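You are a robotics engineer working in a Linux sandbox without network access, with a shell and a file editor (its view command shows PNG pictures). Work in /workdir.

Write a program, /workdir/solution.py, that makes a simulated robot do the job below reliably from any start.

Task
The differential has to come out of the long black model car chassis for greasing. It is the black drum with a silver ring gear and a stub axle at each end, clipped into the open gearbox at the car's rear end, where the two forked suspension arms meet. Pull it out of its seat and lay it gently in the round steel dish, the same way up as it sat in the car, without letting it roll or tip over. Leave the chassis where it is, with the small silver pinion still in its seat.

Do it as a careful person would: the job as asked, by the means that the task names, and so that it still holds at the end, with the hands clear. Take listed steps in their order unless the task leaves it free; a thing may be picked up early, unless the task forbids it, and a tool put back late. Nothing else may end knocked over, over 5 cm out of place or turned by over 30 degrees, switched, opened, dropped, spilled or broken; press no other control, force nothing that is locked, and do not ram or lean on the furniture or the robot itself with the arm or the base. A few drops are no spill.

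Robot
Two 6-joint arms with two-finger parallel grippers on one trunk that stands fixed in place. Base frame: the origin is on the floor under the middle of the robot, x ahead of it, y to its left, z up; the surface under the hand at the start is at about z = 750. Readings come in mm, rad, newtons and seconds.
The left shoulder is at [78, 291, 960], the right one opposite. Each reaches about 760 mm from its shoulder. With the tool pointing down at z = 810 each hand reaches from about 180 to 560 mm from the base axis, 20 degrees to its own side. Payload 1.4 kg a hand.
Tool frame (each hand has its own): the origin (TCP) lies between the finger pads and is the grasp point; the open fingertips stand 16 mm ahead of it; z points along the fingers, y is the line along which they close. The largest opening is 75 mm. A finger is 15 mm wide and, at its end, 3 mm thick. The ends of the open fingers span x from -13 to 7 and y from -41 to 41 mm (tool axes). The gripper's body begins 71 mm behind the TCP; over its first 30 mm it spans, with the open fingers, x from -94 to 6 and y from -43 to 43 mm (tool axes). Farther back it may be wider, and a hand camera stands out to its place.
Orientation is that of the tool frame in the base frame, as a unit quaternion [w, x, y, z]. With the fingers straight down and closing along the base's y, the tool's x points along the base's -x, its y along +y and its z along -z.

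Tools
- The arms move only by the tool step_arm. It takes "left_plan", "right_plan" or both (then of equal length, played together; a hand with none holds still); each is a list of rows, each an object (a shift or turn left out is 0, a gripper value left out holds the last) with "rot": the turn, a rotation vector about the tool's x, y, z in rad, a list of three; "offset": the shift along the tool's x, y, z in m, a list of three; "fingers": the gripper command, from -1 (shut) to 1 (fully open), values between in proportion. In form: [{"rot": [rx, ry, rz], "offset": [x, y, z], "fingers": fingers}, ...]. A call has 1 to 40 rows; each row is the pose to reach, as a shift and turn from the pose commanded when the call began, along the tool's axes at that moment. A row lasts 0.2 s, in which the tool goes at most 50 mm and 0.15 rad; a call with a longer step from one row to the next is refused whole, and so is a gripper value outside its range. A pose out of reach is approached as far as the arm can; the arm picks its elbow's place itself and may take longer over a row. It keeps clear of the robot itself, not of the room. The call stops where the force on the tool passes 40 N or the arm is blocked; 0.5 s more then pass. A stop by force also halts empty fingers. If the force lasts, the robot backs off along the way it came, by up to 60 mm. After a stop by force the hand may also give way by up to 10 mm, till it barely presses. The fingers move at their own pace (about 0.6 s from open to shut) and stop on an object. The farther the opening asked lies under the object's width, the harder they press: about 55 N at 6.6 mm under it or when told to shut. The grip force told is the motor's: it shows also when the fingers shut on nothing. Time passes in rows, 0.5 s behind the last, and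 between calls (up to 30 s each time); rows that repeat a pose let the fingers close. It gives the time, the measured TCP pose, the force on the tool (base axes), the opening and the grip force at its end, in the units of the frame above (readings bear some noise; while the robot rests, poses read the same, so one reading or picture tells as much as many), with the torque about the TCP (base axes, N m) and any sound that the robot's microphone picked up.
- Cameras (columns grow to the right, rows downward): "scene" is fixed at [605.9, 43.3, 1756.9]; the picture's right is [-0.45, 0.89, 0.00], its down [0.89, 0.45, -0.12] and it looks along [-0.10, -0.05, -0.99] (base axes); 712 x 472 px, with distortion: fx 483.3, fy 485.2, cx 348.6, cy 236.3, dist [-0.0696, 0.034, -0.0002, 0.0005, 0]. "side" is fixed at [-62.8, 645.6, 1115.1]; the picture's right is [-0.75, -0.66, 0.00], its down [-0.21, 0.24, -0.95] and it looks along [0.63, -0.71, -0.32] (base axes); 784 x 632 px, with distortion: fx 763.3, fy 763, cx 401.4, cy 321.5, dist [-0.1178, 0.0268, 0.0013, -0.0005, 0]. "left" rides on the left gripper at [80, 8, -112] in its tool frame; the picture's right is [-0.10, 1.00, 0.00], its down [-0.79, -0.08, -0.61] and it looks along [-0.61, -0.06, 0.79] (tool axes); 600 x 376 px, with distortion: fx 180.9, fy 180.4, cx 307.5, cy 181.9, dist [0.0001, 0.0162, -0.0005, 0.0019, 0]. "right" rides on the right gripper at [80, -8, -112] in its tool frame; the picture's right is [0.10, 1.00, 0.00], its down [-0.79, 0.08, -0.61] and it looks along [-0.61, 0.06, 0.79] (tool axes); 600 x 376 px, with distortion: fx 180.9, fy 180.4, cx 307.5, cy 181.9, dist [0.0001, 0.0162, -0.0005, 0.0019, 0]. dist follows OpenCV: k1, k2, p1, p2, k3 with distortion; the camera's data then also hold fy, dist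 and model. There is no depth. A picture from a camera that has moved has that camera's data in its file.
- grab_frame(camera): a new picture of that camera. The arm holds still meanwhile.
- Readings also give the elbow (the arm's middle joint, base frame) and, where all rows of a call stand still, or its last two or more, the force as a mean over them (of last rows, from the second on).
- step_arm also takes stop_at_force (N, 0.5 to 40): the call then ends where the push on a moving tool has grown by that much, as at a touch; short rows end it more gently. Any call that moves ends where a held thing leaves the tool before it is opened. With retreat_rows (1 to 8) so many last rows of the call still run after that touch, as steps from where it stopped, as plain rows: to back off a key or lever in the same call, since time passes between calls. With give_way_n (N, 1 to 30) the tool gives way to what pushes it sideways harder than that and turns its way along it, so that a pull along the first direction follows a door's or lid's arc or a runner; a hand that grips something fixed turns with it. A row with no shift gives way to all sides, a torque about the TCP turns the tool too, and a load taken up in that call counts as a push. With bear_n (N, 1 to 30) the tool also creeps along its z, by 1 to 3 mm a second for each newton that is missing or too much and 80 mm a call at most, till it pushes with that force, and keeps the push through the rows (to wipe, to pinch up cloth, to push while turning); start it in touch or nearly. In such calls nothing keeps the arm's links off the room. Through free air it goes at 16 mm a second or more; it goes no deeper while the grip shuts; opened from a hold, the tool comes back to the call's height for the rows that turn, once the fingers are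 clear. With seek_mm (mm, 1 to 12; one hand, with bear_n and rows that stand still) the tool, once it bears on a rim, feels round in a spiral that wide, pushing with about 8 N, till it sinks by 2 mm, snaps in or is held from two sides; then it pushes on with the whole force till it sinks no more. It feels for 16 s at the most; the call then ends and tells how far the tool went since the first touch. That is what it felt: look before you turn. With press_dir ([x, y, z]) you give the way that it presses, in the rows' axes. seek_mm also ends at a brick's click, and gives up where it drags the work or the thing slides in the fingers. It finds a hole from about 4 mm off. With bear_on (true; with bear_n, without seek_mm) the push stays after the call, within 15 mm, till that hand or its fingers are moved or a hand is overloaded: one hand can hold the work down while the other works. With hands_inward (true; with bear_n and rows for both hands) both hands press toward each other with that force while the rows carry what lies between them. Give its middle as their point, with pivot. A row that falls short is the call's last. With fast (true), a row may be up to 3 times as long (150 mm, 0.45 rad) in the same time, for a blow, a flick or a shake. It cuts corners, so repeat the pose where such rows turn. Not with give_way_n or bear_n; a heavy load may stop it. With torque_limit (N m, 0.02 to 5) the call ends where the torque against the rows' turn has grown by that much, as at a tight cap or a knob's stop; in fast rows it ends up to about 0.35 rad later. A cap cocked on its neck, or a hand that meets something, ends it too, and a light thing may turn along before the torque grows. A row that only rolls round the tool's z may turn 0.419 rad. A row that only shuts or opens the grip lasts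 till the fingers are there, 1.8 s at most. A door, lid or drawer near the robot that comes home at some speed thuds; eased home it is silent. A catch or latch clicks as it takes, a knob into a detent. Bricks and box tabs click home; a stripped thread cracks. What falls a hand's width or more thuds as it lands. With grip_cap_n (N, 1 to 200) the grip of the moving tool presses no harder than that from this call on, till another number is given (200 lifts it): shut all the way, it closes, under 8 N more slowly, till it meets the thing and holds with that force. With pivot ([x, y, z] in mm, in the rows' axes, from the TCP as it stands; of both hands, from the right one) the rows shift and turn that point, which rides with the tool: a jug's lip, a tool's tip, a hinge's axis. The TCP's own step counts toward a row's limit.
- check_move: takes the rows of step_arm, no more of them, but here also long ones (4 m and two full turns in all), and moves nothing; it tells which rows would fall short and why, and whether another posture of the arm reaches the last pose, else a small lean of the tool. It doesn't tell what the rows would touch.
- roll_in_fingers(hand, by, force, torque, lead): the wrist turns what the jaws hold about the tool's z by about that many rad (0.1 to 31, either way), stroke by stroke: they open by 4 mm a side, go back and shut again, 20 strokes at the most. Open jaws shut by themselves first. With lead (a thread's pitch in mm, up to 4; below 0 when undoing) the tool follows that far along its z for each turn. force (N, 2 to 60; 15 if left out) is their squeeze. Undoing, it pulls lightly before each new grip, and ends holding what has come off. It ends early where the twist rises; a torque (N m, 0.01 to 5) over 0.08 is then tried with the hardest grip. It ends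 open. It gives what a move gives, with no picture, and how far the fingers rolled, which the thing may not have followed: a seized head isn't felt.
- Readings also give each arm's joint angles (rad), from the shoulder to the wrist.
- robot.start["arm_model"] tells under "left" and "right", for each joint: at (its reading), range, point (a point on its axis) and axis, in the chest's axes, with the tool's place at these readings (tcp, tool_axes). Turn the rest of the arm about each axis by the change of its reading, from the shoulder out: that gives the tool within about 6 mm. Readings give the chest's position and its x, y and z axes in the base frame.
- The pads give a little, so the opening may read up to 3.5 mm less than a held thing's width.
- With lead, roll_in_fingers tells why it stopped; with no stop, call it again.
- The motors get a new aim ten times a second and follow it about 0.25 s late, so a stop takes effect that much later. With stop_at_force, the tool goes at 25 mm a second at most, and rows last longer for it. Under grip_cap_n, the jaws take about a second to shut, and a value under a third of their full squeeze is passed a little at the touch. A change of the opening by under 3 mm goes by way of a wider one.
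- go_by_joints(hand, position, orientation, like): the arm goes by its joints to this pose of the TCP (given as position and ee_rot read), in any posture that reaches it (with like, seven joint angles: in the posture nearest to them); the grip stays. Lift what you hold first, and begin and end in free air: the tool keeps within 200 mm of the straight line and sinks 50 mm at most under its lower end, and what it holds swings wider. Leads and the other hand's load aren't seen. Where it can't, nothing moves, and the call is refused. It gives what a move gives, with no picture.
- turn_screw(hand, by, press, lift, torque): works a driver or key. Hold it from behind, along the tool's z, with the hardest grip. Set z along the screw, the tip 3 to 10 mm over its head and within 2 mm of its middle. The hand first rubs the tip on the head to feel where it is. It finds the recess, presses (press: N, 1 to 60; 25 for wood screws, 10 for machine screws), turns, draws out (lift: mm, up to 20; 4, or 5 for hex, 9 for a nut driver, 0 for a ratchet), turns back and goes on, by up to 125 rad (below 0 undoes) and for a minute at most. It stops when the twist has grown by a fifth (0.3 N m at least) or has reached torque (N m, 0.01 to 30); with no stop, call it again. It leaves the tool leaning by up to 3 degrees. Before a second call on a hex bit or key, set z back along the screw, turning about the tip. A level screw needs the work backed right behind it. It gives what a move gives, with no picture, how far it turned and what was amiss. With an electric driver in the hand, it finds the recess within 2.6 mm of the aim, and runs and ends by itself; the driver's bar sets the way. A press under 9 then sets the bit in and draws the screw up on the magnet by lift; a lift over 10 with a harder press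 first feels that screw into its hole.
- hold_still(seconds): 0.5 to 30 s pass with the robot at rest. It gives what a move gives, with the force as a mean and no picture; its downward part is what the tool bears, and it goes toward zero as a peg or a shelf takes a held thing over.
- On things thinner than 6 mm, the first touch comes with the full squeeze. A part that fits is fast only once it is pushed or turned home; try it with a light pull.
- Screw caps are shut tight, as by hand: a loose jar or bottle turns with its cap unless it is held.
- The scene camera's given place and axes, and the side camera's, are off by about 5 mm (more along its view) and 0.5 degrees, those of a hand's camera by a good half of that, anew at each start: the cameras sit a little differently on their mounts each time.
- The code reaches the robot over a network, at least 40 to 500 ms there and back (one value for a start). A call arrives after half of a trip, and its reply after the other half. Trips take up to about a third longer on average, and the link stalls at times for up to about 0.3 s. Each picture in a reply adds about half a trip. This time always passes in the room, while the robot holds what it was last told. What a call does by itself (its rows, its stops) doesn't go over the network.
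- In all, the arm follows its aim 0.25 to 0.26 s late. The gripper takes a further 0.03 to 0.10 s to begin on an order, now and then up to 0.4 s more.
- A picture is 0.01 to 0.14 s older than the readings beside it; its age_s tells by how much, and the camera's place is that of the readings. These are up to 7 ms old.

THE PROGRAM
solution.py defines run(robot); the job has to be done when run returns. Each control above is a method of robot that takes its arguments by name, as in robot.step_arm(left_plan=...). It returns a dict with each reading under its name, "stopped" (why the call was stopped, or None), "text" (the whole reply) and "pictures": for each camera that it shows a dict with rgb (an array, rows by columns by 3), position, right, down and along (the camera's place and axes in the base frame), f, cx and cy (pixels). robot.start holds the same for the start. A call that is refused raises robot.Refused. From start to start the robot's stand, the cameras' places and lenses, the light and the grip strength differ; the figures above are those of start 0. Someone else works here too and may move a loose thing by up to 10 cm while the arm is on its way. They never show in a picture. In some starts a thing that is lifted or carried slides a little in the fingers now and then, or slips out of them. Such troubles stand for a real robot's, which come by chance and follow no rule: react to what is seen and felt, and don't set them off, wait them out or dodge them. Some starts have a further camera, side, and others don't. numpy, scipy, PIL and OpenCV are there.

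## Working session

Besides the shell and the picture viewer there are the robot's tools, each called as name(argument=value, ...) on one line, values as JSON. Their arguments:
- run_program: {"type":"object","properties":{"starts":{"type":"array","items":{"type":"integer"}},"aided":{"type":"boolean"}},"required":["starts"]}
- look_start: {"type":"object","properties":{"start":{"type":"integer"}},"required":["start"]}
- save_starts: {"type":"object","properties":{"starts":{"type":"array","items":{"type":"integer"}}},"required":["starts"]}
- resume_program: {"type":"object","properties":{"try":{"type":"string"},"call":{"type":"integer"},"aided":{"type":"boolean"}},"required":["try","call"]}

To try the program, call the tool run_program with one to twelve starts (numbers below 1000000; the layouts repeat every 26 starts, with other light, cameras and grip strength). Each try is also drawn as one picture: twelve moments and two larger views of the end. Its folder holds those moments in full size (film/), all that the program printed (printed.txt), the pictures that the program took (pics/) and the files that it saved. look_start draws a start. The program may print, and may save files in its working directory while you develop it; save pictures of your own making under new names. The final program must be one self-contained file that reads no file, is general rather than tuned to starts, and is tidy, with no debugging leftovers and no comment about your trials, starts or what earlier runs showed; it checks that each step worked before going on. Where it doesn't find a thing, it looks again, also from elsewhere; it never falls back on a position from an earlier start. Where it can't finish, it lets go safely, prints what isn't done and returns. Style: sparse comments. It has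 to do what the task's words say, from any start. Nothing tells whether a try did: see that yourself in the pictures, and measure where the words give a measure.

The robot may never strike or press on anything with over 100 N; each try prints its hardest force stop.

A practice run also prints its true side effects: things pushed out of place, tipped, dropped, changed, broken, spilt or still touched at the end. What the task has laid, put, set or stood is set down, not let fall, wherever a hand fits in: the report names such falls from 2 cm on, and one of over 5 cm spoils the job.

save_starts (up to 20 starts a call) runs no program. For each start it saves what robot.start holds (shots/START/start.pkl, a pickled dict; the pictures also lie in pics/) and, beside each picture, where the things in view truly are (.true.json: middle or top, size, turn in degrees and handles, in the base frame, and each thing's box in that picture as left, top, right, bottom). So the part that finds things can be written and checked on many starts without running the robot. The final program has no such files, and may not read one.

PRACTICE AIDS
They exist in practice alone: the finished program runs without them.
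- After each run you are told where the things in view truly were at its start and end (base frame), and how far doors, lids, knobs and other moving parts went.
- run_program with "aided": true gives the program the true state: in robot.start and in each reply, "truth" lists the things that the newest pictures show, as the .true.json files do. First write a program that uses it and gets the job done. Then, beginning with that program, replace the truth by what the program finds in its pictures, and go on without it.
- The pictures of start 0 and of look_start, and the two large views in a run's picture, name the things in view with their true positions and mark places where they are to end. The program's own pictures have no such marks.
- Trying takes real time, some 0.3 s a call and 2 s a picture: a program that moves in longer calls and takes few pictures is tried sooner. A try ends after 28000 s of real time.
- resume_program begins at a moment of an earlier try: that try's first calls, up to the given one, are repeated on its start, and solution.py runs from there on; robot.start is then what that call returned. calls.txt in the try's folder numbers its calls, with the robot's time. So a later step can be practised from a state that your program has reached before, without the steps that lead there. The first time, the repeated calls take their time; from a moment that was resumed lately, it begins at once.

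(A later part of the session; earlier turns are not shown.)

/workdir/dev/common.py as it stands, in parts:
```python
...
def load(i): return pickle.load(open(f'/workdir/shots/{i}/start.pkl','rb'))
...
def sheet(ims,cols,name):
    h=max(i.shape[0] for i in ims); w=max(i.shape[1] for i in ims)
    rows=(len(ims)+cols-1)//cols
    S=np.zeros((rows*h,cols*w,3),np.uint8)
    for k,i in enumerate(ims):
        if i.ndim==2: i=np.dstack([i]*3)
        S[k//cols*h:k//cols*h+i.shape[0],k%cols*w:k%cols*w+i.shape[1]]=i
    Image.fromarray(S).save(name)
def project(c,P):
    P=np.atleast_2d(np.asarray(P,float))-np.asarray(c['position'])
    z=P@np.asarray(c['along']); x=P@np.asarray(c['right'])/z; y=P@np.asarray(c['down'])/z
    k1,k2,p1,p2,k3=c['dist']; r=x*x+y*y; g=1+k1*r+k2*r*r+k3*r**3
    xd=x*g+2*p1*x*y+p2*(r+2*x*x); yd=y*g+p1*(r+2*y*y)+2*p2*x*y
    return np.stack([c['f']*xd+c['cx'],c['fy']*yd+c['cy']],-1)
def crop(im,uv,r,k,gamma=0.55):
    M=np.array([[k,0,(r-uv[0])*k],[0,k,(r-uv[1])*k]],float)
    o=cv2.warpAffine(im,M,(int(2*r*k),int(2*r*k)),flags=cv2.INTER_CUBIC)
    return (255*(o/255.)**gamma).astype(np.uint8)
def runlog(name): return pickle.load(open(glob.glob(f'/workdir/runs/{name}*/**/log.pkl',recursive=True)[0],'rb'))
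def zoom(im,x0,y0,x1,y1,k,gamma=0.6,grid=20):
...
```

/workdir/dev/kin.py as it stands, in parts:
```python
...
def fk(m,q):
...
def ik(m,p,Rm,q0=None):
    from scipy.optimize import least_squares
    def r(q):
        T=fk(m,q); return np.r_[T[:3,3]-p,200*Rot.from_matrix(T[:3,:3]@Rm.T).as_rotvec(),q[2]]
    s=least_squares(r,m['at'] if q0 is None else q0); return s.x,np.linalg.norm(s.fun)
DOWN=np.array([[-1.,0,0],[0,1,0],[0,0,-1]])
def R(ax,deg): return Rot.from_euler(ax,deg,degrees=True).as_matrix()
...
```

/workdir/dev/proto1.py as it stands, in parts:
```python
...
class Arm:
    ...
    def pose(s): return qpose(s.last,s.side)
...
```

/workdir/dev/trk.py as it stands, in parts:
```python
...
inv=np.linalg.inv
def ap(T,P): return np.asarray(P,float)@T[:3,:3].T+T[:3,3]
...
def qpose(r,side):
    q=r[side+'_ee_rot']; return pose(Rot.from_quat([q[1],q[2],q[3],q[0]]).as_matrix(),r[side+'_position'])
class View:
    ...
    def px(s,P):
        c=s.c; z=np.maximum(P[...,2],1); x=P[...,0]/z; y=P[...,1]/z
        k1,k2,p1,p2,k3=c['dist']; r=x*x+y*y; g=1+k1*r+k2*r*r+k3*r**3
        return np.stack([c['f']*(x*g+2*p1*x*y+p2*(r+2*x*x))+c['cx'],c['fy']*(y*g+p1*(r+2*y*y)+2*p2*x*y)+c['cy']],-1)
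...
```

View /workdir/runs/005_start0/film.png

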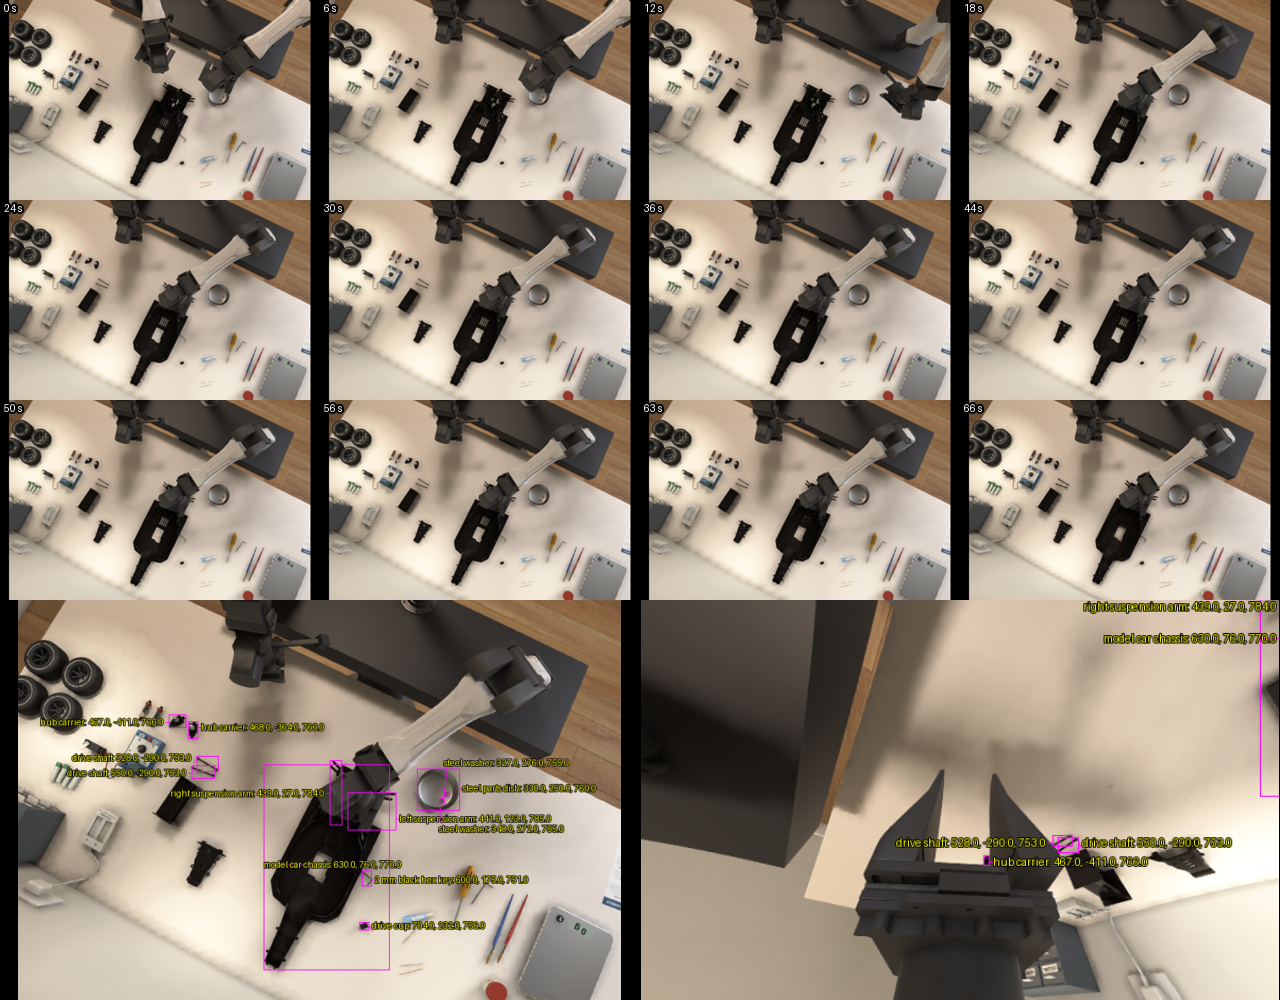

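```bash
cd /workdir/dev; cat > t.py <<'E'
from common import *
L=runlog('005_start0')
ims=[]
for e in L:
    if e['kind']=='pic' and e['tag'] in('cal','cal0','h50','down','shut') and e['cam']!='side': ims.append((255*(e['reply']['pictures'][e['cam']]['rgb']/255.)**.6).astype(np.uint8))
print(len(ims))
sheet(ims,3,'a.png')
E
python3 t.py; cat ba1.py ba2.py; python3 -c "
import numpy as np
np.set_printoptions(suppress=True,precision=1,linewidth=150)
print(np.load('S1.npy')); print(np.load('fingers.npy'))"
```

```text
7
from common import *; from trk import *
import sys
from scipy.sparse import lil_matrix
def bundle(S,views,iters=3,sig=1.5,prior=None,fixw=None,ratio=0.55,step=2.5,reach=3,rsig=0.5,shift=None):
    """views: list of dict(v,T,Tp,sig,hide,...)"""
    S0=S.copy() if prior is None else prior; S=S.copy(); nS=S.size; nv=len(views)
    Wm=np.tile(np.r_[[1/sig**2]*6,1/rsig**2],len(S)).reshape(S.shape); Wm[S0[:,6]==0,6]=1e6
    if fixw is not None: Wm=Wm+fixw
    for it in range(iters):
        P,Tn,Rr,I,U=sample(S,step); N=nS+7*nv; H=np.zeros((N,N)); g=np.zeros(N); rs=[]; per=np.zeros((len(S),3))
        for k,e in enumerate(views):
            v=e['v']; Pk=P if shift is None else P+shift(e,P)
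            T,info=fit(v,e['T'],(Pk,Tn,Rr),reaches=(reach,2) if it==0 else (2,),sig=e['sig'],Tp=e['Tp'],ratio=ratio,hide=e.get('hide')); e['T']=T; e['info']=info
            uv,n=edges(v,T,Pk,Tn,Rr); q,ok=search(v,uv,n,reach,ratio,e.get('hide'))
            f=lambda T,P,Rr:((edges(v,T,P,Tn,Rr)[0]-q)*n).sum(1)
            r=f(T,Pk,Rr); x=np.r_[untwist(inv(e['Tp'])@T),info['bias']]
            J=np.zeros((len(P),nS+7)); ii=np.arange(len(P))
            for a in range(3):
                d=(f(T,Pk+np.eye(3)[a]*0.01,Rr)-r)/0.01; J[ii,I*7+a]=d*(1-U); J[ii,I*7+3+a]=d*U
            J[ii,I*7+6]=(f(T,Pk,Rr+0.01)-r)/0.01
            for a in range(6):
                h=1e-4 if a<3 else 1e-2; J[:,nS+a]=(f(e['Tp']@twist(x[:6]+np.eye(6)[a]*h),Pk,Rr)-r)/h
            J[:,nS+6]=1; r=r+x[6]; w=ok/(1+(r/(1.2 if it<2 else 0.6))**2)**2/0.5**2*e.get('w',1); r=np.where(ok,r,0)
            idx=np.r_[np.arange(nS),nS+7*k+np.arange(7)]
            H[np.ix_(idx,idx)]+=J.T@(J*w[:,None]); g[idx]+=J.T@(w*r)
            W=1/np.r_[e['sig'],0.3]**2; j=idx[nS:]; H[j,j]+=W; g[j]+=W*x; e['x']=x
            rs.append(r[ok]); np.add.at(per,I,np.stack([ok*1.,ok&(abs(r)<0.8),np.where(abs(r)<2,r*r,0)],1))
        j=np.arange(nS); H[j,j]+=Wm.ravel(); g[j]+=(Wm*(S-S0)).ravel()
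        d=-np.linalg.solve(H,g); S+=d[:nS].reshape(S.shape)
        for k,e in enumerate(views): e['T']=e['Tp']@twist(e['x'][:6]+d[nS+7*k:nS+7*k+6])
        r=np.concatenate(rs); print(it,'median',np.median(abs(r)).round(3),'inl',(abs(r)<0.8).mean().round(3),flush=True)
    return S,per
if __name__=='__main__':
    S=np.load('S0.npy'); M=sample(S); views=[]
    for run,st in (('002',0),('003_start0',0),('003_start1',1),('003_start2',2),('003_start3',3)):
        D=get(truth(st),'differential')[0]['centre']
        for e in runlog(run):
            if e['cam']=='side' or e['tag'].startswith('cal') or e['tag'] in('dish','s','v6','v7','v8','r1','r2'): continue
            v=View(e['reply']['pictures'][e['cam']]); Tp=inv(v.T)@pose(p=D)
            T=coarse(v,Tp,M); T,info=fit(v,T,M); T,info=fit(v,T,M,reaches=(3,2))
            print(run,e['tag'],info['inl'].sum(),np.round(untwist(inv(Tp)@T)*([57.3]*3+[1]*3),1))
            if info['inl'].sum()>70: views.append(dict(v=v,T=T,Tp=Tp,sig=(0.1,0.1,0.1,30,30,30),name=run+e['tag']))
    for st in range(13):
        D=get(truth(st),'differential')[0]['centre']
        v=View(load(st)['pictures']['scene']); Tp=inv(v.T)@pose(p=D)
        T=coarse(v,Tp,M,span=10,yaws=[0],scales=[1]); T,info=fit(v,T,M,reaches=(3,2,2),sig=(0.006,0.006,0.006,8,8,6))
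        print('scene',st,info['inl'].sum(),np.round(untwist(inv(Tp)@T)*([57.3]*3+[1]*3),1))
        views.append(dict(v=v,T=T,Tp=Tp,sig=(0.006,0.006,0.006,8,8,6),name='scene%d'%st,w=0.3))
    S,per=bundle(S,views,iters=6)
    np.set_printoptions(suppress=True,linewidth=150); print(np.c_[S.round(1),per[:,0],(per[:,1]/per[:,0]).round(2),np.sqrt(per[:,2]/per[:,0]).round(2)])
    for e in views: print(e['name'],e['info']['inl'].sum(),np.round(untwist(inv(e['Tp'])@e['T'])*([57.3]*3+[1]*3),1),round(e['info']['bias'],2))
    np.save('S1.npy',S); pickle.dump(views,open('views1.pkl','wb'))
from common import *; from trk import *
from scipy.optimize import least_squares
np.set_printoptions(suppress=True,linewidth=150)
L=runlog('003_start1'); E={e['tag']:e for e in L if e['cam']=='left'}
def ray(e,uv):
    c=e['reply']['pictures']['left']; v=View(c); T=inv(qpose(e['arm'],'left'))@v.T
    return T[:3,3],T[:3,:3]@[(uv[0]-c['cx'])/c['f'],(uv[1]-c['cy'])/c['fy'],1]
def tri(a,b,sg):
    A=np.zeros((3,3)); B=np.zeros(3)
    for tag,p,y0 in (('cal1',a,0),('cal0',b,570)):
        o,d=ray(E[tag],(160+(p[0]-900)/3,140+(p[1]-y0)/3)); o=o-[0,sg*E[tag]['arm']['left_finger_gap']/2,0]; d/=np.linalg.norm(d)
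        Pm=np.eye(3)-np.outer(d,d); A+=Pm; B+=Pm@o
    return np.linalg.solve(A,B)
m=[tri(a,b,-1) for a,b in (((942,308),(1052,866)),((1132,142),(1214,704)),((1179,70),(1247,634)),((1190,72),(1256,635)),((1198,98),(1264,665)),((1199,300),(1268,865)))]
p=[tri(a,b,1) for a,b in (((1506,300),(1431,872)),((1472,80),(1405,655)),((1474,47),(1404,623)),((1485,45),(1414,621)),((1532,104),(1452,684)),((1690,225),(1575,802)))]
print(np.round(m,1),np.round(p,1))
V0=np.array([m,p]); V0[0,3:,1]=0; V0[1,:3,1]=0
def model(V,gap,side):
    out=[]
    for k,sg in ((0,-1),(1,1)):
        for a,b,n in zip(V[k][:-1],V[k][1:],(16,8,2,3,16) if k==0 else (16,3,2,8,16)):
            u=(np.arange(n)+1)/(n+1); P=a+u[:,None]*(b-a)+[0,sg*gap/2,0]; t=np.tile((b-a)/np.linalg.norm(b-a),(n,1))
            out.append((P,t))
    P=np.vstack([o[0] for o in out]); t=np.vstack([o[1] for o in out])
    if side=='right': P=P*[1,-1,1]; t=-t*[1,-1,1]
    return P,t,np.zeros(len(P))
G={}
for st in range(13):
    s=load(st)
    for side in ('left','right'): G[st,side]=[(View(s['pictures'][side]),qpose(s,side),s[side+'_finger_gap'])]
for st in range(4):
    for e in runlog('003_start%d'%st):
        if e['tag'] in('cal1','cal0','dish'): G[st,e['cam']].append((View(e['reply']['pictures'][e['cam']]),qpose(e['arm'],e['cam']),e['arm'][e['cam']+'_finger_gap']))
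keys=list(G); X=np.zeros((len(keys),7)); V=V0.copy()
SIG=np.r_[[0.004]*3,[2.]*3,0.3]
def TT(v,Tt,x): return inv(twist(x))@inv(v.T)@Tt
for it in range(4):
    obs=[]
    for i,k in enumerate(keys):
        for j,(v,Tt,gap) in enumerate(G[k]):
            M=model(V,gap,k[1])
            T=TT(v,Tt,X[i])
            if it==0: T,info=fit(v,T,M,reaches=(8,5,3),sig=(.002,.002,.002,3,3,3),ratio=0.7)
            uv,n=edges(v,T,*M); q,ok=search(v,uv,n,2.5,0.7); obs.append((i,v,Tt,gap,k[1],q,n,ok))
    def res(z):
        V=z[:V0.size].reshape(V0.shape); X=z[V0.size:].reshape(-1,7); r=[]
        for i,v,Tt,gap,side,q,n,ok in obs:
            P=model(V,gap,side)[0]; r.append((((v.px(ap(TT(v,Tt,X[i]),P))-q)*n).sum(1)[ok]+X[i,6])/0.4)
        r.append((X/SIG).ravel()); r.append(((V-V0)/3).ravel()); r.append(np.r_[V[0,3:,1],V[1,:3,1]]/0.5)
        return np.concatenate(r)
    z=np.r_[V.ravel(),X.ravel()]; r0=res(z)
    from scipy.sparse import lil_matrix
    sp=lil_matrix((len(r0),len(z))); a=0
    for i,*_,ok in obs: b=a+ok.sum(); sp[a:b,:V0.size]=1; sp[a:b,V0.size+7*i:V0.size+7*i+7]=1; a=b
    for j in range(X.size): sp[a+j,V0.size+j]=1
    sp[a+X.size:,:V0.size]=1
    s=least_squares(res,z,jac_sparsity=sp,loss='cauchy',x_scale='jac',max_nfev=25); V=s.x[:V0.size].reshape(V0.shape); X=s.x[V0.size:].reshape(-1,7)
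    print(it,np.median(abs(s.fun[:a]))*0.4)
print(V.round(1))
for k,x in zip(keys,X): print(k,np.round(x*np.r_[[57.3]*3,1,1,1,1],2),[o[-1].sum() for o in obs if keys[o[0]]==k])
print(X.std(0),X.mean(0))
np.save('fingers.npy',V)
[[-60.5 -54.  -17.8 -60.7 -12.  -17.5   0. ]
 [-60.8  12.  -17.7 -61.   52.  -17.5   0. ]
 [-67.5  -4.7  -8.7 -67.7   7.8  -7.9   0. ]
 [-59.7  62.7 -15.2 -48.8  54.9 -15.8   0. ]
 [-49.1 -58.4 -15.5 -59.1 -66.9 -15.3   0. ]
 [-47.3  56.5 -17.  -34.   56.7 -20.    0. ]
 [-34.  -60.6 -19.6 -47.2 -60.3 -16.9   0. ]
 [  0.8  56.6 -25.9  28.5  56.4 -30.6   0. ]
 [ 28.4  57.  -30.   36.4  64.2 -30.8   0. ]
 [ 36.1  63.6 -30.8  36.2  90.5 -31.2  -0. ]
 [ 36.1  90.5 -29.3 128.   90.8 -29.3   0. ]
 [128.   90.8 -29.  265.7  91.3 -30.9  -0. ]
 [ 29.3 -60.2 -29.5   5.1 -60.4 -28.5   0. ]
 [ 37.8 -69.1 -31.7  29.1 -60.7 -29.7   0. ]
 [ 36.6 -93.5 -30.9  36.9 -68.  -31.6  -0. ]
 [129.9 -93.8 -29.7  36.4 -94.1 -30.    0. ]
 [270.1 -93.5 -31.8 129.9 -93.7 -29.5   0. ]
 [-49.4  79.7  -1.9 -42.   61.2  -2.    2.5]
 [-43.   61.   -3.2 -50.2  79.5  -3.    2.3]
 [-34.8  79.   -2.  -28.8  60.4  -1.8   2.5]
 [-29.8  60.1  -3.1 -35.8  78.8  -3.2   2.3]
 [-54.4 -86.4   0.5 -47.7 -67.4   0.7   2.3]
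 [-46.9 -67.8   2.2 -53.8 -86.7   2.2   2.5]
 [-41.4 -85.6   0.4 -36.3 -68.3   0.7   2.2]
 [-35.5 -68.6   2.2 -40.7 -85.9   2.1   2.5]
 [151.6  17.  -31.4 151.8 -23.  -31.6   0. ]
 [152.  -23.8 -33.6 202.9 -22.8 -34.5   0. ]
 [198.   16.6 -31.2 152.   16.6 -31.3   0. ]]
[[[  7.8 -26.1 -61.3]
  [  8.   -7.7 -17.6]
  [  5.5  -3.3  13.6]
  [  5.3  -1.6  15.8]
  [ -6.1  -0.6  13. ]
  [-38.9  -1.8 -27.6]]

 [[-41.4   0.2 -29.3]
  [ -9.5  -0.5  15.6]
  [  4.5  -0.5  14.6]
  [  6.3   1.4  12.7]
  [  3.1   7.4  -9.4]
  [  7.4  20.6 -51.6]]]
```

View /workdir/dev/a.png

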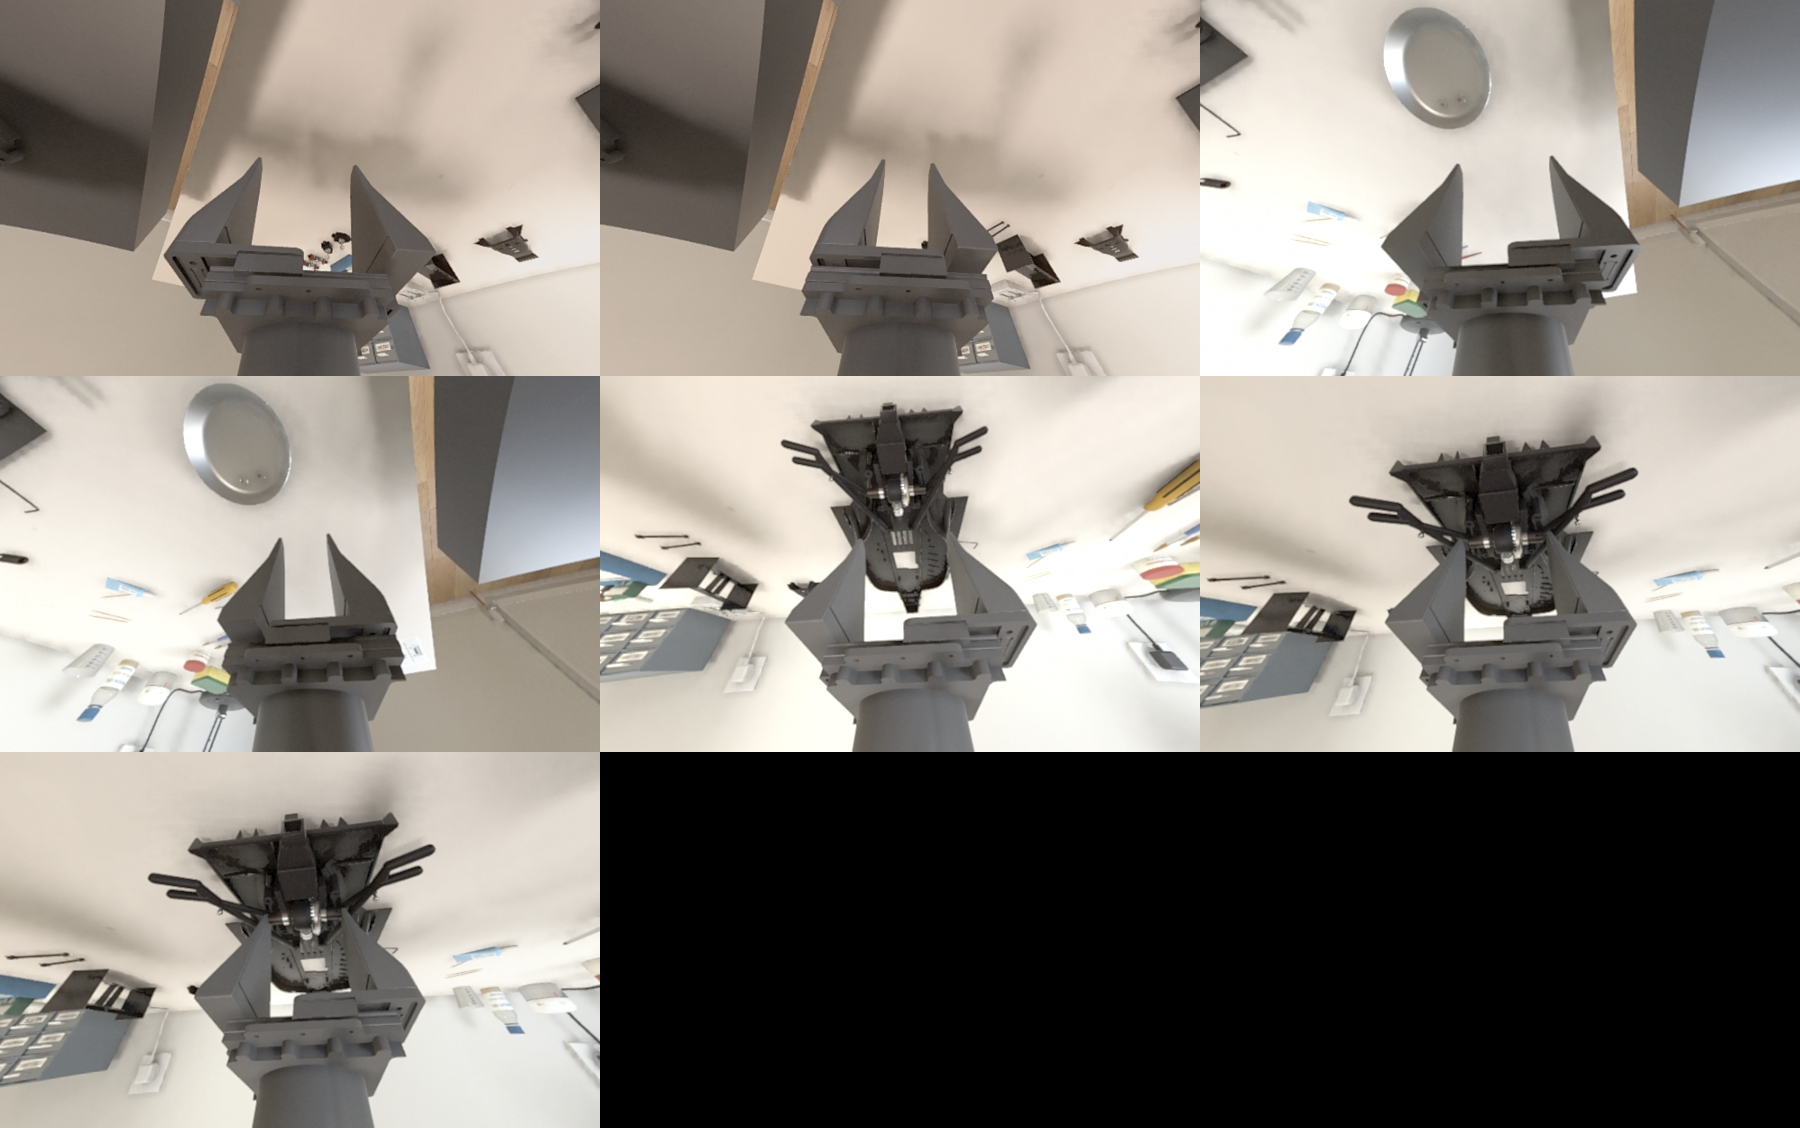

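```bash
cd /workdir/dev; cat > t.py <<'E'
from kin import *; from trk import *
np.set_printoptions(suppress=True,precision=2,linewidth=170)
s=load(0); print(s['arm_model']['left']); m=s['arm_model']['left']
L=runlog('005_start0')
def jac(m,q):
    T=fk(m,q); J=np.zeros((6,7))
    for i in range(7):
        U=fk(m,q+np.eye(7)[i]*1e-5); J[:3,i]=(U[:3,3]-T[:3,3])/1e-5; J[3:,i]=Rot.from_matrix(U[:3,:3]@T[:3,:3].T).as_rotvec()/1e-5
    return J
D=[];Tq=[]
for e in L:
    if e['kind']=='move' and e['side']=='left':
        r=e['reply']; P=qpose(r,'left'); q,_=ik(m,P[:3,3],P[:3,:3],r['left_joint angles']); qc,_=ik(m,e['cmd'][:3,3],e['cmd'][:3,:3],q)
        tau=jac(m,q).T@np.r_[np.array(r['left_ft_force'])/1000,r['left_ft_torque']]
        D.append(q-qc); Tq.append(tau); print(np.round((q-qc)*1000),tau)
D=np.array(D);Tq=np.array(Tq)
for i in (0,1,3,4,5,6):
    p=np.polyfit(D[:,i],Tq[:,i],1); print(i,p,np.corrcoef(D[:,i],Tq[:,i])[0,1])
print(q); print(jac(m,q))
ims=[]
for e in runlog('003_start0'):
    if e['tag'] in('v1','v2','r1','r2'): ims.append(zoom(e['reply']['pictures'][e['cam']]['rgb'],190,40,430,260,3,0.45))
sheet(ims,2,'a.png')
E
python3 t.py
```

```text
{'at': [0.46112, 0.13247, 0.0, 1.69873, 1.30795, 1.5619, 0.4592], 'range': [[-2.58309, 3.01942], [-1.53589, 2.05949], [0.0, 0.0], [0.03491, 3.05433], [-1.53589, 1.53589], [0.03491, 3.10669], [-2.05949, 2.05949]], 'point': [[60.0, 300.0, -40.9], [77.9, 291.1, 0.0], [77.9, 291.1, 0.0], [109.1, 275.6, 261.7], [335.0, 163.4, 256.6], [370.5, 145.7, 182.7], [335.1, 163.0, 147.3]], 'axis': [[0.0, 0.0, -1.0], [0.4449, 0.8956, 0.0], [0.0, 0.0, 0.0], [0.4449, 0.8956, 0.0], [0.4449, 0.8956, 0.0], [0.8956, -0.4449, 0.0026], [0.0017, 0.0092, 1.0]], 'slides': [False, False, False, False, False, False, False], 'tcp': [290.9, 161.9,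 16.4], 'tool_axes': [[-1.0, 0.0018, 0.0017], [0.0018, 1.0, -0.0092], [-0.0017, -0.0092, -1.0]]}
[  3. -11.   0.  -2.   2.   4.  -8.] [-0.09 -0.37 -0.   -0.3   0.12  0.04 -0.05]
[  3. -11.   0.  -0.  -0.   4.  -6.] [ 0.38 -0.27 -0.   -0.23  0.09 -0.27 -0.04]
[ -4. -14.   0.  12.  -4. -11.   1.] [-0.29  0.53  0.    1.63  1.23  0.06 -0.07]
[  0. -15.  -0.  -1.   4.  -7.   6.] [ 0.1  -0.93  0.   -0.65 -0.13 -0.08  0.09]
[  1. -20.  -0.  10.  -7.  -3.   6.] [-0.2  -0.68  0.   -0.58 -0.17  0.04  0.01]
[  3. -11.  -0.  -2.   9.   2.   8.] [ 0.44 -0.54 -0.   -0.25  0.08 -0.16  0.02]
[ 4.  0.  0. -3.  2.  6.  2.] [-0.12 -0.05 -0.    0.76  0.7   0.07  0.02]
[  2.  -1.   0. -11.  16.   4.  -2.] [-0.14 -0.43  0.   -0.18  0.07  0.09 -0.1 ]
[ 1. -4.  0. -1.  3.  2. -5.] [ 0.51 -0.41  0.   -0.42 -0.16 -0.18 -0.01]
[-1. -6.  0.  7. -5.  0. -3.] [-0.18 -0.58  0.   -1.32 -0.87  0.01  0.09]
[ -0. -12.   0.   8.   0.  -2.  -2.] [ 0.03  0.52  0.    1.77  1.3  -0.05 -0.13]
[-1. -7. -0.  0. 12. -5. -0.] [ 0.06  0.3  -0.    1.13  0.89 -0.06 -0.12]
[-2. -9. -0. -6.  8. -4.  1.] [ 0.3  -0.41  0.    0.5   0.59 -0.13 -0.05]
[ -1. -12.   0.  -1.   0.  -5.   4.] [ 0.52 -0.17 -0.    0.29  0.31 -0.19  0.02]
[ -2. -14.  -0.   4.  -9.  -7.   1.] [-0.33 -0.26 -0.    0.37  0.39  0.14 -0.1 ]
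[ -2. -13.  -0.   2.  -4.  -5.  -1.] [-0.42 -0.14  0.    1.    0.85  0.05 -0.06]
[ -2.  -8.   0.   5. -12.  -5.  -0.] [-0.3   0.2   0.    1.3   0.94  0.04 -0.13]
[ -2.  -2.   0.   8. -17.  -4.  -0.] [-0.21  0.07 -0.   -0.28 -0.27 -0.    0.01]
[ -2.   3.  -0.  12. -27.  -4.  -0.] [-0.11  0.09 -0.   -0.35 -0.38 -0.03  0.04]
[ -1.   9.  -0.  13. -31.  -3.   0.] [-0.37  1.24 -0.    0.07 -0.54  0.04  0.05]
[ -2.  13.  -0.  17. -30.  -4.   1.] [-0.24  1.39  0.    1.04  0.21  0.03 -0.03]
[ -0.  18.  -0.  18. -25.  -3.   1.] [-0.11  1.69  0.    0.76 -0.15 -0.01 -0.02]
[ -1.  22.   0.  21. -19.  -4.  -0.] [-0.3   1.97 -0.    1.09  0.02  0.05 -0.02]
[ -1.  24.  -0.  23. -15.  -5.   0.] [-0.21  2.4  -0.    1.71  0.34  0.02 -0.06]
[  0.  28.   0.  23. -10.  -3.   0.] [ 0.05  1.99 -0.    0.61 -0.41 -0.08  0.02]
[ -1.  26.  -0.  26. -12.  -5.  -1.] [-0.17  2.07 -0.    0.9  -0.21 -0.04  0.06]
0 [52.91 -0.04] 0.3875873830396056
1 [61.59  0.43] 0.9009918861453157
3 [33.06  0.17] 0.402036737582503
4 [15.59  0.29] 0.36496847660182413
5 [-4.89 -0.04] -0.19963729654225335
6 [ 5.42 -0.02] 0.29060110869220485
[ 0.56  0.69 -0.    1.58  0.59  1.75  0.5 ]
[[-230.2  -127.13    0.   -299.13 -204.78   87.28   -1.58]
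 [-381.1    80.56    0.    189.56  129.77  142.78  -43.94]
 [   0.   -425.14    0.   -257.1   -30.9     9.21   -0.81]
 [  -0.      0.54    0.      0.54    0.54    0.81   -0.33]
 [  -0.      0.84    0.      0.84    0.84   -0.51   -0.01]
 [  -1.     -0.      0.     -0.      0.      0.28    0.94]]
```

View /workdir/dev/a.png

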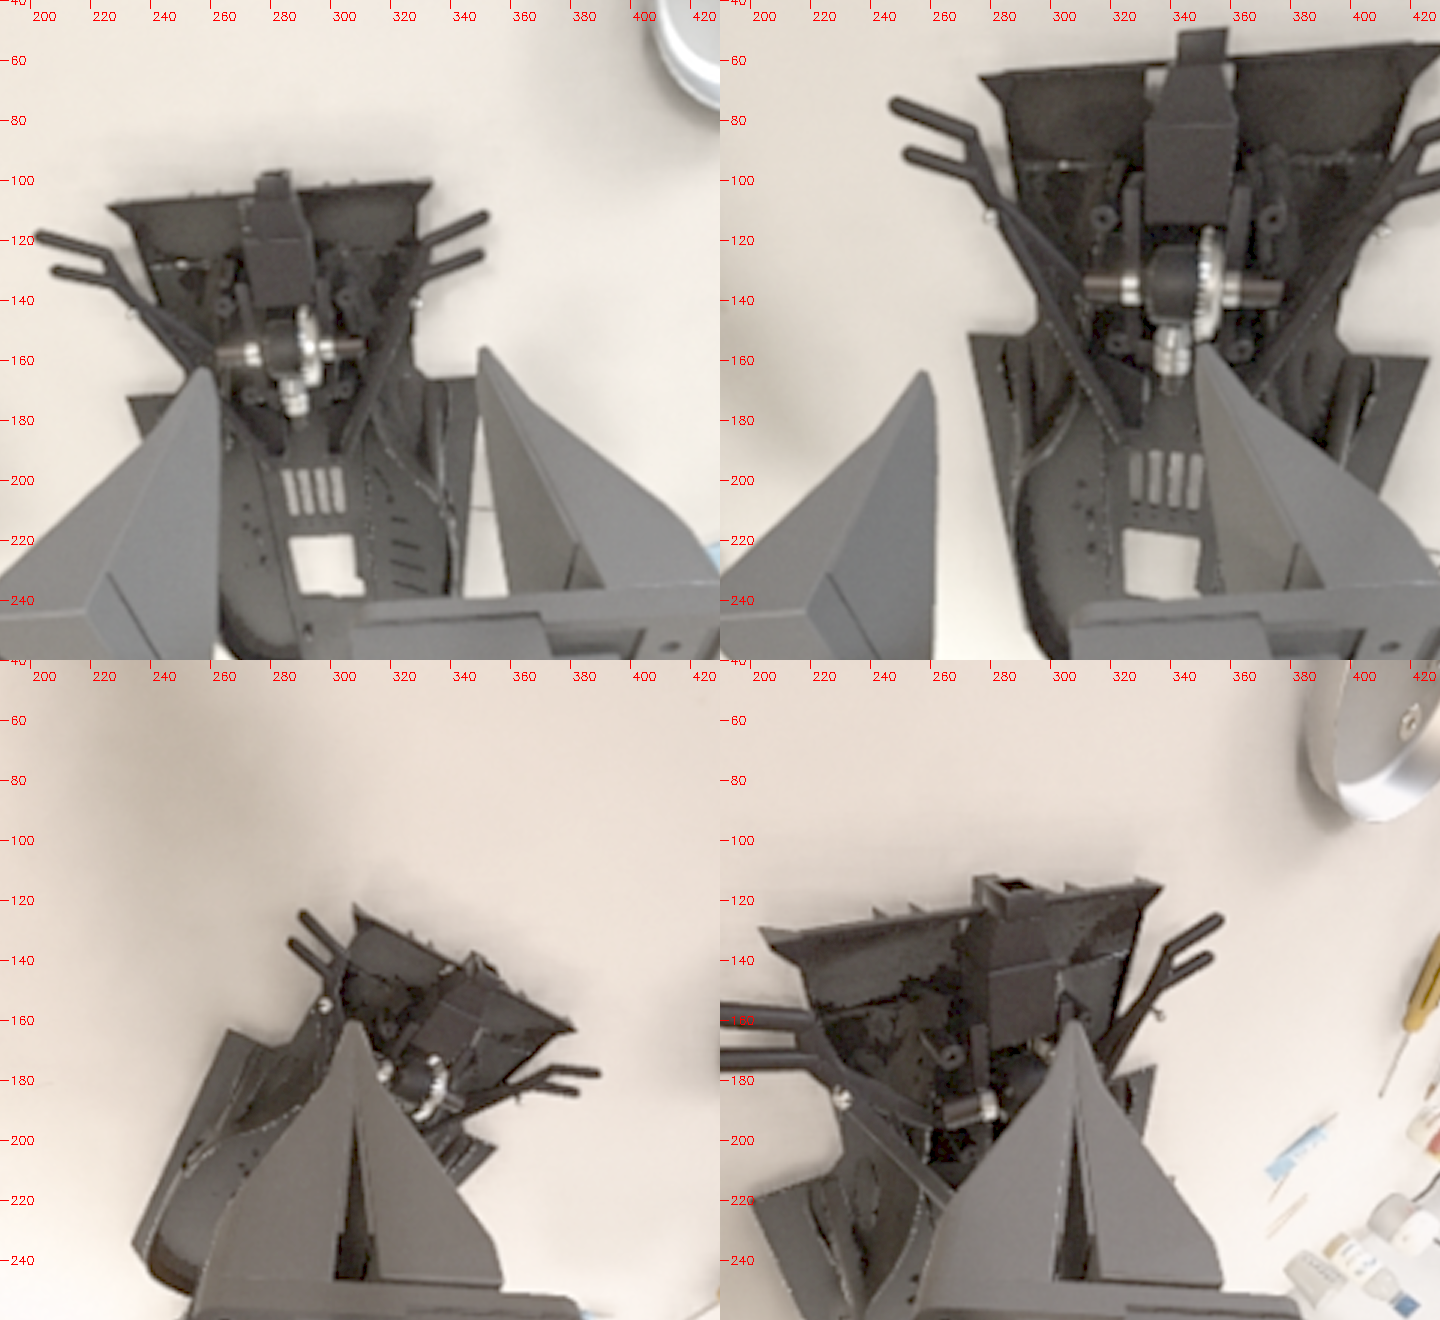

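```bash
cd /workdir/dev; cat > t.py <<'E'
from common import *
L=runlog('005_start0')
ims=[]
for e in L:
    if e['kind']=='pic' and e['cam']=='side' and e['tag']=='down':
        c=e['reply']['pictures']['side']; uv=project(c,[456,72,850])[0]; ims.append(crop(c['rgb'],uv,190,2.2,0.6))
s=load(0); c=s['pictures']['side']; uv=project(c,np.array(s['left_position'])+[0,0,60])[0]; ims.append(crop(c['rgb'],uv,190,2.2,0.6))
sheet(ims,2,'a.png')
E
python3 t.py
```

```text
(no output)
```

View /workdir/dev/a.png

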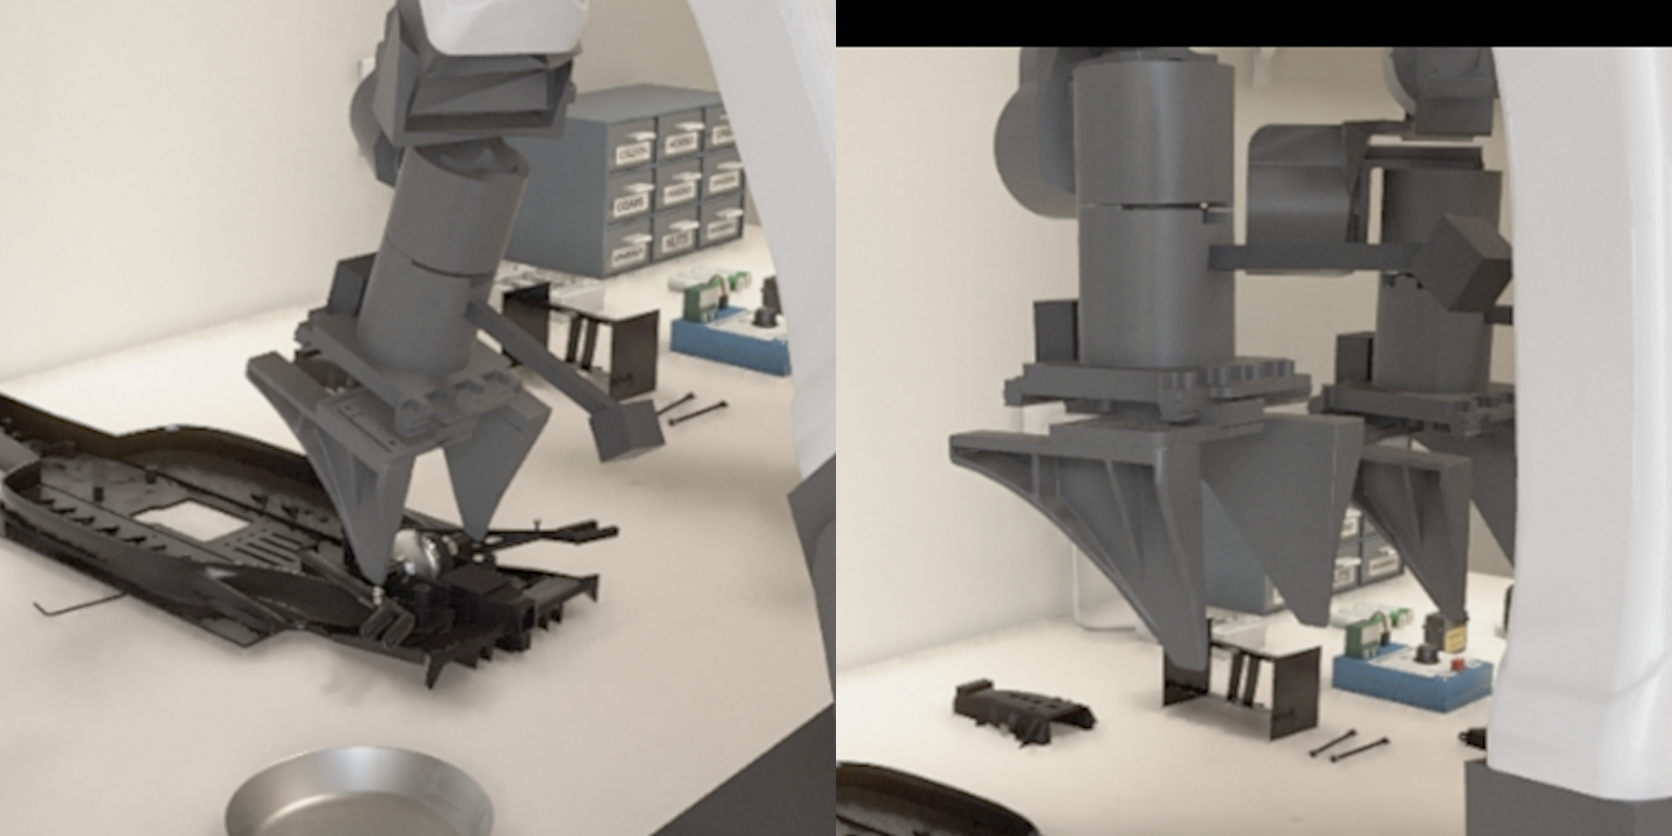

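```bash
cd /workdir/dev; cat > coll.py <<'E'
from kin import *; from trk import *
from scipy.spatial import cKDTree
import itertools
np.set_printoptions(suppress=True,precision=2,linewidth=170)
def box(x,y,z,d=8): return np.array(list(itertools.product(*[np.linspace(a,b,max(2,int(abs(b-a)/d)+1)) for a,b in (x,y,z)])))
def hand(gap,sg):
    P=[]
    for z in np.arange(16,-72,-5):
        x0=np.interp(-z,[-16,22,50,62,71],[-8,-35,-65,-94,-94]); t=np.interp(-z,[-16,18,61],[3,8,26])
        for s in (1,-1): P.append(box((x0,8),(s*gap/2,s*(gap/2+t)),(z,z)))
    P.append(box((-94,6),(-43,43),(-101,-71))); P.append(box((-94,-74),(-20,20),(-130,-101)))
    a=np.arange(0,6.28,.3)
    for z in range(-215,-100,8): P.append(np.c_[-44+30*np.cos(a),30*np.sin(a),a*0+z])
    P.append(box((-14,80),(-6,6),(-136,-120))); P.append(box((70,108),(sg*8-14,sg*8+14),(-142,-104)))
    P.append(box((-120,-20),(-35,35),(-270,-170),14))
    return np.vstack(P)
def line(*pts):
    return np.vstack([np.linspace(a,b,int(np.linalg.norm(np.subtract(a,b))/4)+2) for a,b in zip(pts[:-1],pts[1:])])
OB=np.vstack([line((60,-10,-5),(0,-47,2),(-45,-67,4),(-54,-88,4)),line((-35,-65,4),(-41,-88,4)),line((10,-40,-15),(50,-48,-8),(90,-72,-2),(200,-82,0),(270,-70,0)),box((-18,30),(-31,31),(6,6)),box((-17,17),(-12,12),(17,17))])
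s=load(0); ML=s['arm_model']['left']; MR=s['arm_model']['right']
def jac(m,q):
    T=fk(m,q); J=np.zeros((6,7))
    for i in range(7):
        U=fk(m,q+np.eye(7)[i]*1e-5); J[:3,i]=(U[:3,3]-T[:3,3])/1e-5; J[3:,i]=Rot.from_matrix(U[:3,:3]@T[:3,:3].T).as_rotvec()/1e-5
    return J
HL=hand(71,1); HR=hand(0,-1)
def leftcloud(lean=20):
    G=pose(R('y',-lean)@DOWN)@pose(p=[-1,0,-13]); return np.vstack([ap(G,HL)+[0,0,h] for h in (0,20,40,60)])
if __name__=='__main__':
    tl=cKDTree(leftcloud()); to=cKDTree(OB); D=np.array([456,72,782]); out=[]
    for P in [(-35,0,0),(-42,-5,0),(-48,-30,-17),(-50,-45,-17),(95,-15,-30),(100,-35,-30),(120,-15,-30),(120,-40,-30),(140,-35,-30),(60,-80,-30)]:
        res=[]
        for tilt in (15,25,35,45,55):
            for az in range(0,121,20):
                for yaw in range(-120,121,30):
                    Rm=R('z',az)@R('y',-tilt)@R('z',yaw-az)@DOWN
                    T=pose(Rm,P)@pose(p=[0,0,-16]); C=ap(T,HR)
                    far=HR[:,2]<-25
                    low=C[far,2].min()+32
                    if low<20: continue
                    cl=tl.query(C[::3],distance_upper_bound=60)[0].min()
                    if cl<12: continue
                    co=to.query(C,distance_upper_bound=60)[0].min()
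                    if co<8: continue
                    q,e=ik(MR,T[:3,3]+D,Rm,[-.5,.8,0,1.3,.5,1.5,0])
                    if e>3 or q[3]<.7 or abs(q[4])>1.2 or abs(q[6])>1.9: continue
                    res.append((min(cl,35)+min(co,15)+20*min(q[3],1.2),tilt,az,yaw,round(min(cl,60)),round(min(co,60)),round(low),q.round(2),jac(MR,q)[2].round()))
        res.sort(key=lambda r:-r[0]); print(P,len(res),flush=True)
        for r in res[:4]: print('   ',*r[1:])
E
time python3 coll.py
```

```text
(-35, 0, 0) 0
(-42, -5, 0) 0
(-48, -30, -17) 3
    55 20 -60 33 13 29 [ 0.84  0.72  0.    2.31 -0.79  1.97  1.69] [   0. -455.    0. -281. -195.   15.   36.]
    45 20 -60 18 11 37 [ 0.81  0.65 -0.    2.2  -0.43  1.89  1.73] [   0. -458.    0. -299. -169.    8.   31.]
    55 60 120 14 11 29 [ 0.78  0.69  0.    2.29 -0.78  1.35 -1.2 ] [   0. -455.    0. -287. -189.    2.  -31.]
(-50, -45, -17) 2
    55 0 -60 17 13 24 [ 0.94  0.68  0.    2.19 -0.43  2.3   1.72] [   0. -440.    0. -273. -151.   60.   31.]
    45 0 -60 17 10 36 [ 0.89  0.64  0.    2.09 -0.14  2.15  1.77] [  -0. -445.    0. -287. -133.   47.   27.]
(95, -15, -30) 0
(100, -35, -30) 0
(120, -15, -30) 0
(120, -40, -30) 0
(140, -35, -30) 0
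(60, -80, -30) 19
    45 60 -30 52 29 25 [ 0.35  0.94 -0.    1.65 -0.1   1.1   1.04] [   0. -500.    0. -287. -107.  -86.   31.]
    45 60 0 47 24 23 [ 0.38  0.92 -0.    1.61 -0.05  1.12  0.54] [   0. -503.    0. -293. -103.  -73.   27.]
    45 80 0 59 23 24 [0.33 1.1  0.   1.25 0.35 0.9  0.49] [   0. -500.    0. -266.  -48. -107.   31.]
    45 80 30 41 18 23 [ 0.36  1.05 -0.    1.27  0.34  0.92  0.  ] [   0. -504.    0. -275.  -55.  -90.   24.]
real	0m5.152s
user	0m5.269s
sys	0m0.028s
```

```bash
cd /workdir/dev; cat > t.py <<'E'
from common import *; from trk import *
views=pickle.load(open('views1.pkl','rb'))
print([ (e['name'],np.round(inv(e['T'])[:3,3]).tolist()) for e in views if not e['name'].startswith('scene')][:14])
def ortho(e,z,k=3.5):
    X,Y=np.meshgrid(np.arange(-80,220,1/k),np.arange(100,-100,-1/k))
    uv=e['v'].px(ap(e['T'],np.stack([X,Y,X*0+z],-1))).astype(np.float32)
    o=cv2.remap(e['v'].rgb,uv[...,0],uv[...,1],cv2.INTER_CUBIC); o=(255*np.clip(o/160.,0,1)**.55).astype(np.uint8)
    for x in range(-80,220,20): cv2.putText(o,str(x),(int((x+80)*k),12),0,.4,(255,0,0)); cv2.line(o,(int((x+80)*k),0),(int((x+80)*k),25),(255,0,0))
    for y in range(-80,100,20): cv2.putText(o,str(y),(2,int((100-y)*k)),0,.4,(255,0,0)); cv2.line(o,(0,int((100-y)*k)),(30,int((100-y)*k)),(255,0,0))
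    return o
E={e['name']:e for e in views}
sheet([ortho(E[n],-30,2.8) for n in ('003_start0v1','003_start0v2','scene0','scene1') if n in E],2,'a.png')
E
python3 t.py
```

```text
[('002h120', [-74.0, 12.0, 233.0]), ('002h70', [-77.0, 13.0, 178.0]), ('002h45', [-77.0, 13.0, 157.0]), ('002fwd', [-47.0, 9.0, 152.0]), ('002fwdtilt', [-85.0, 28.0, 112.0]), ('002yaw-60', [-56.0, 81.0, 160.0]), ('002yaw-90', [-15.0, 90.0, 152.0]), ('002yaw45', [-87.0, -50.0, 154.0]), ('002shut', [-104.0, 12.0, 233.0]), ('002half', [-104.0, 12.0, 232.0]), ('003_start0v1', [-109.0, 34.0, 206.0]), ('003_start0v2', [-70.0, 10.0, 171.0]), ('003_start0v3', [-109.0, 3.0, 143.0]), ('003_start0v4', [-78.0, 11.0, 167.0])]
```

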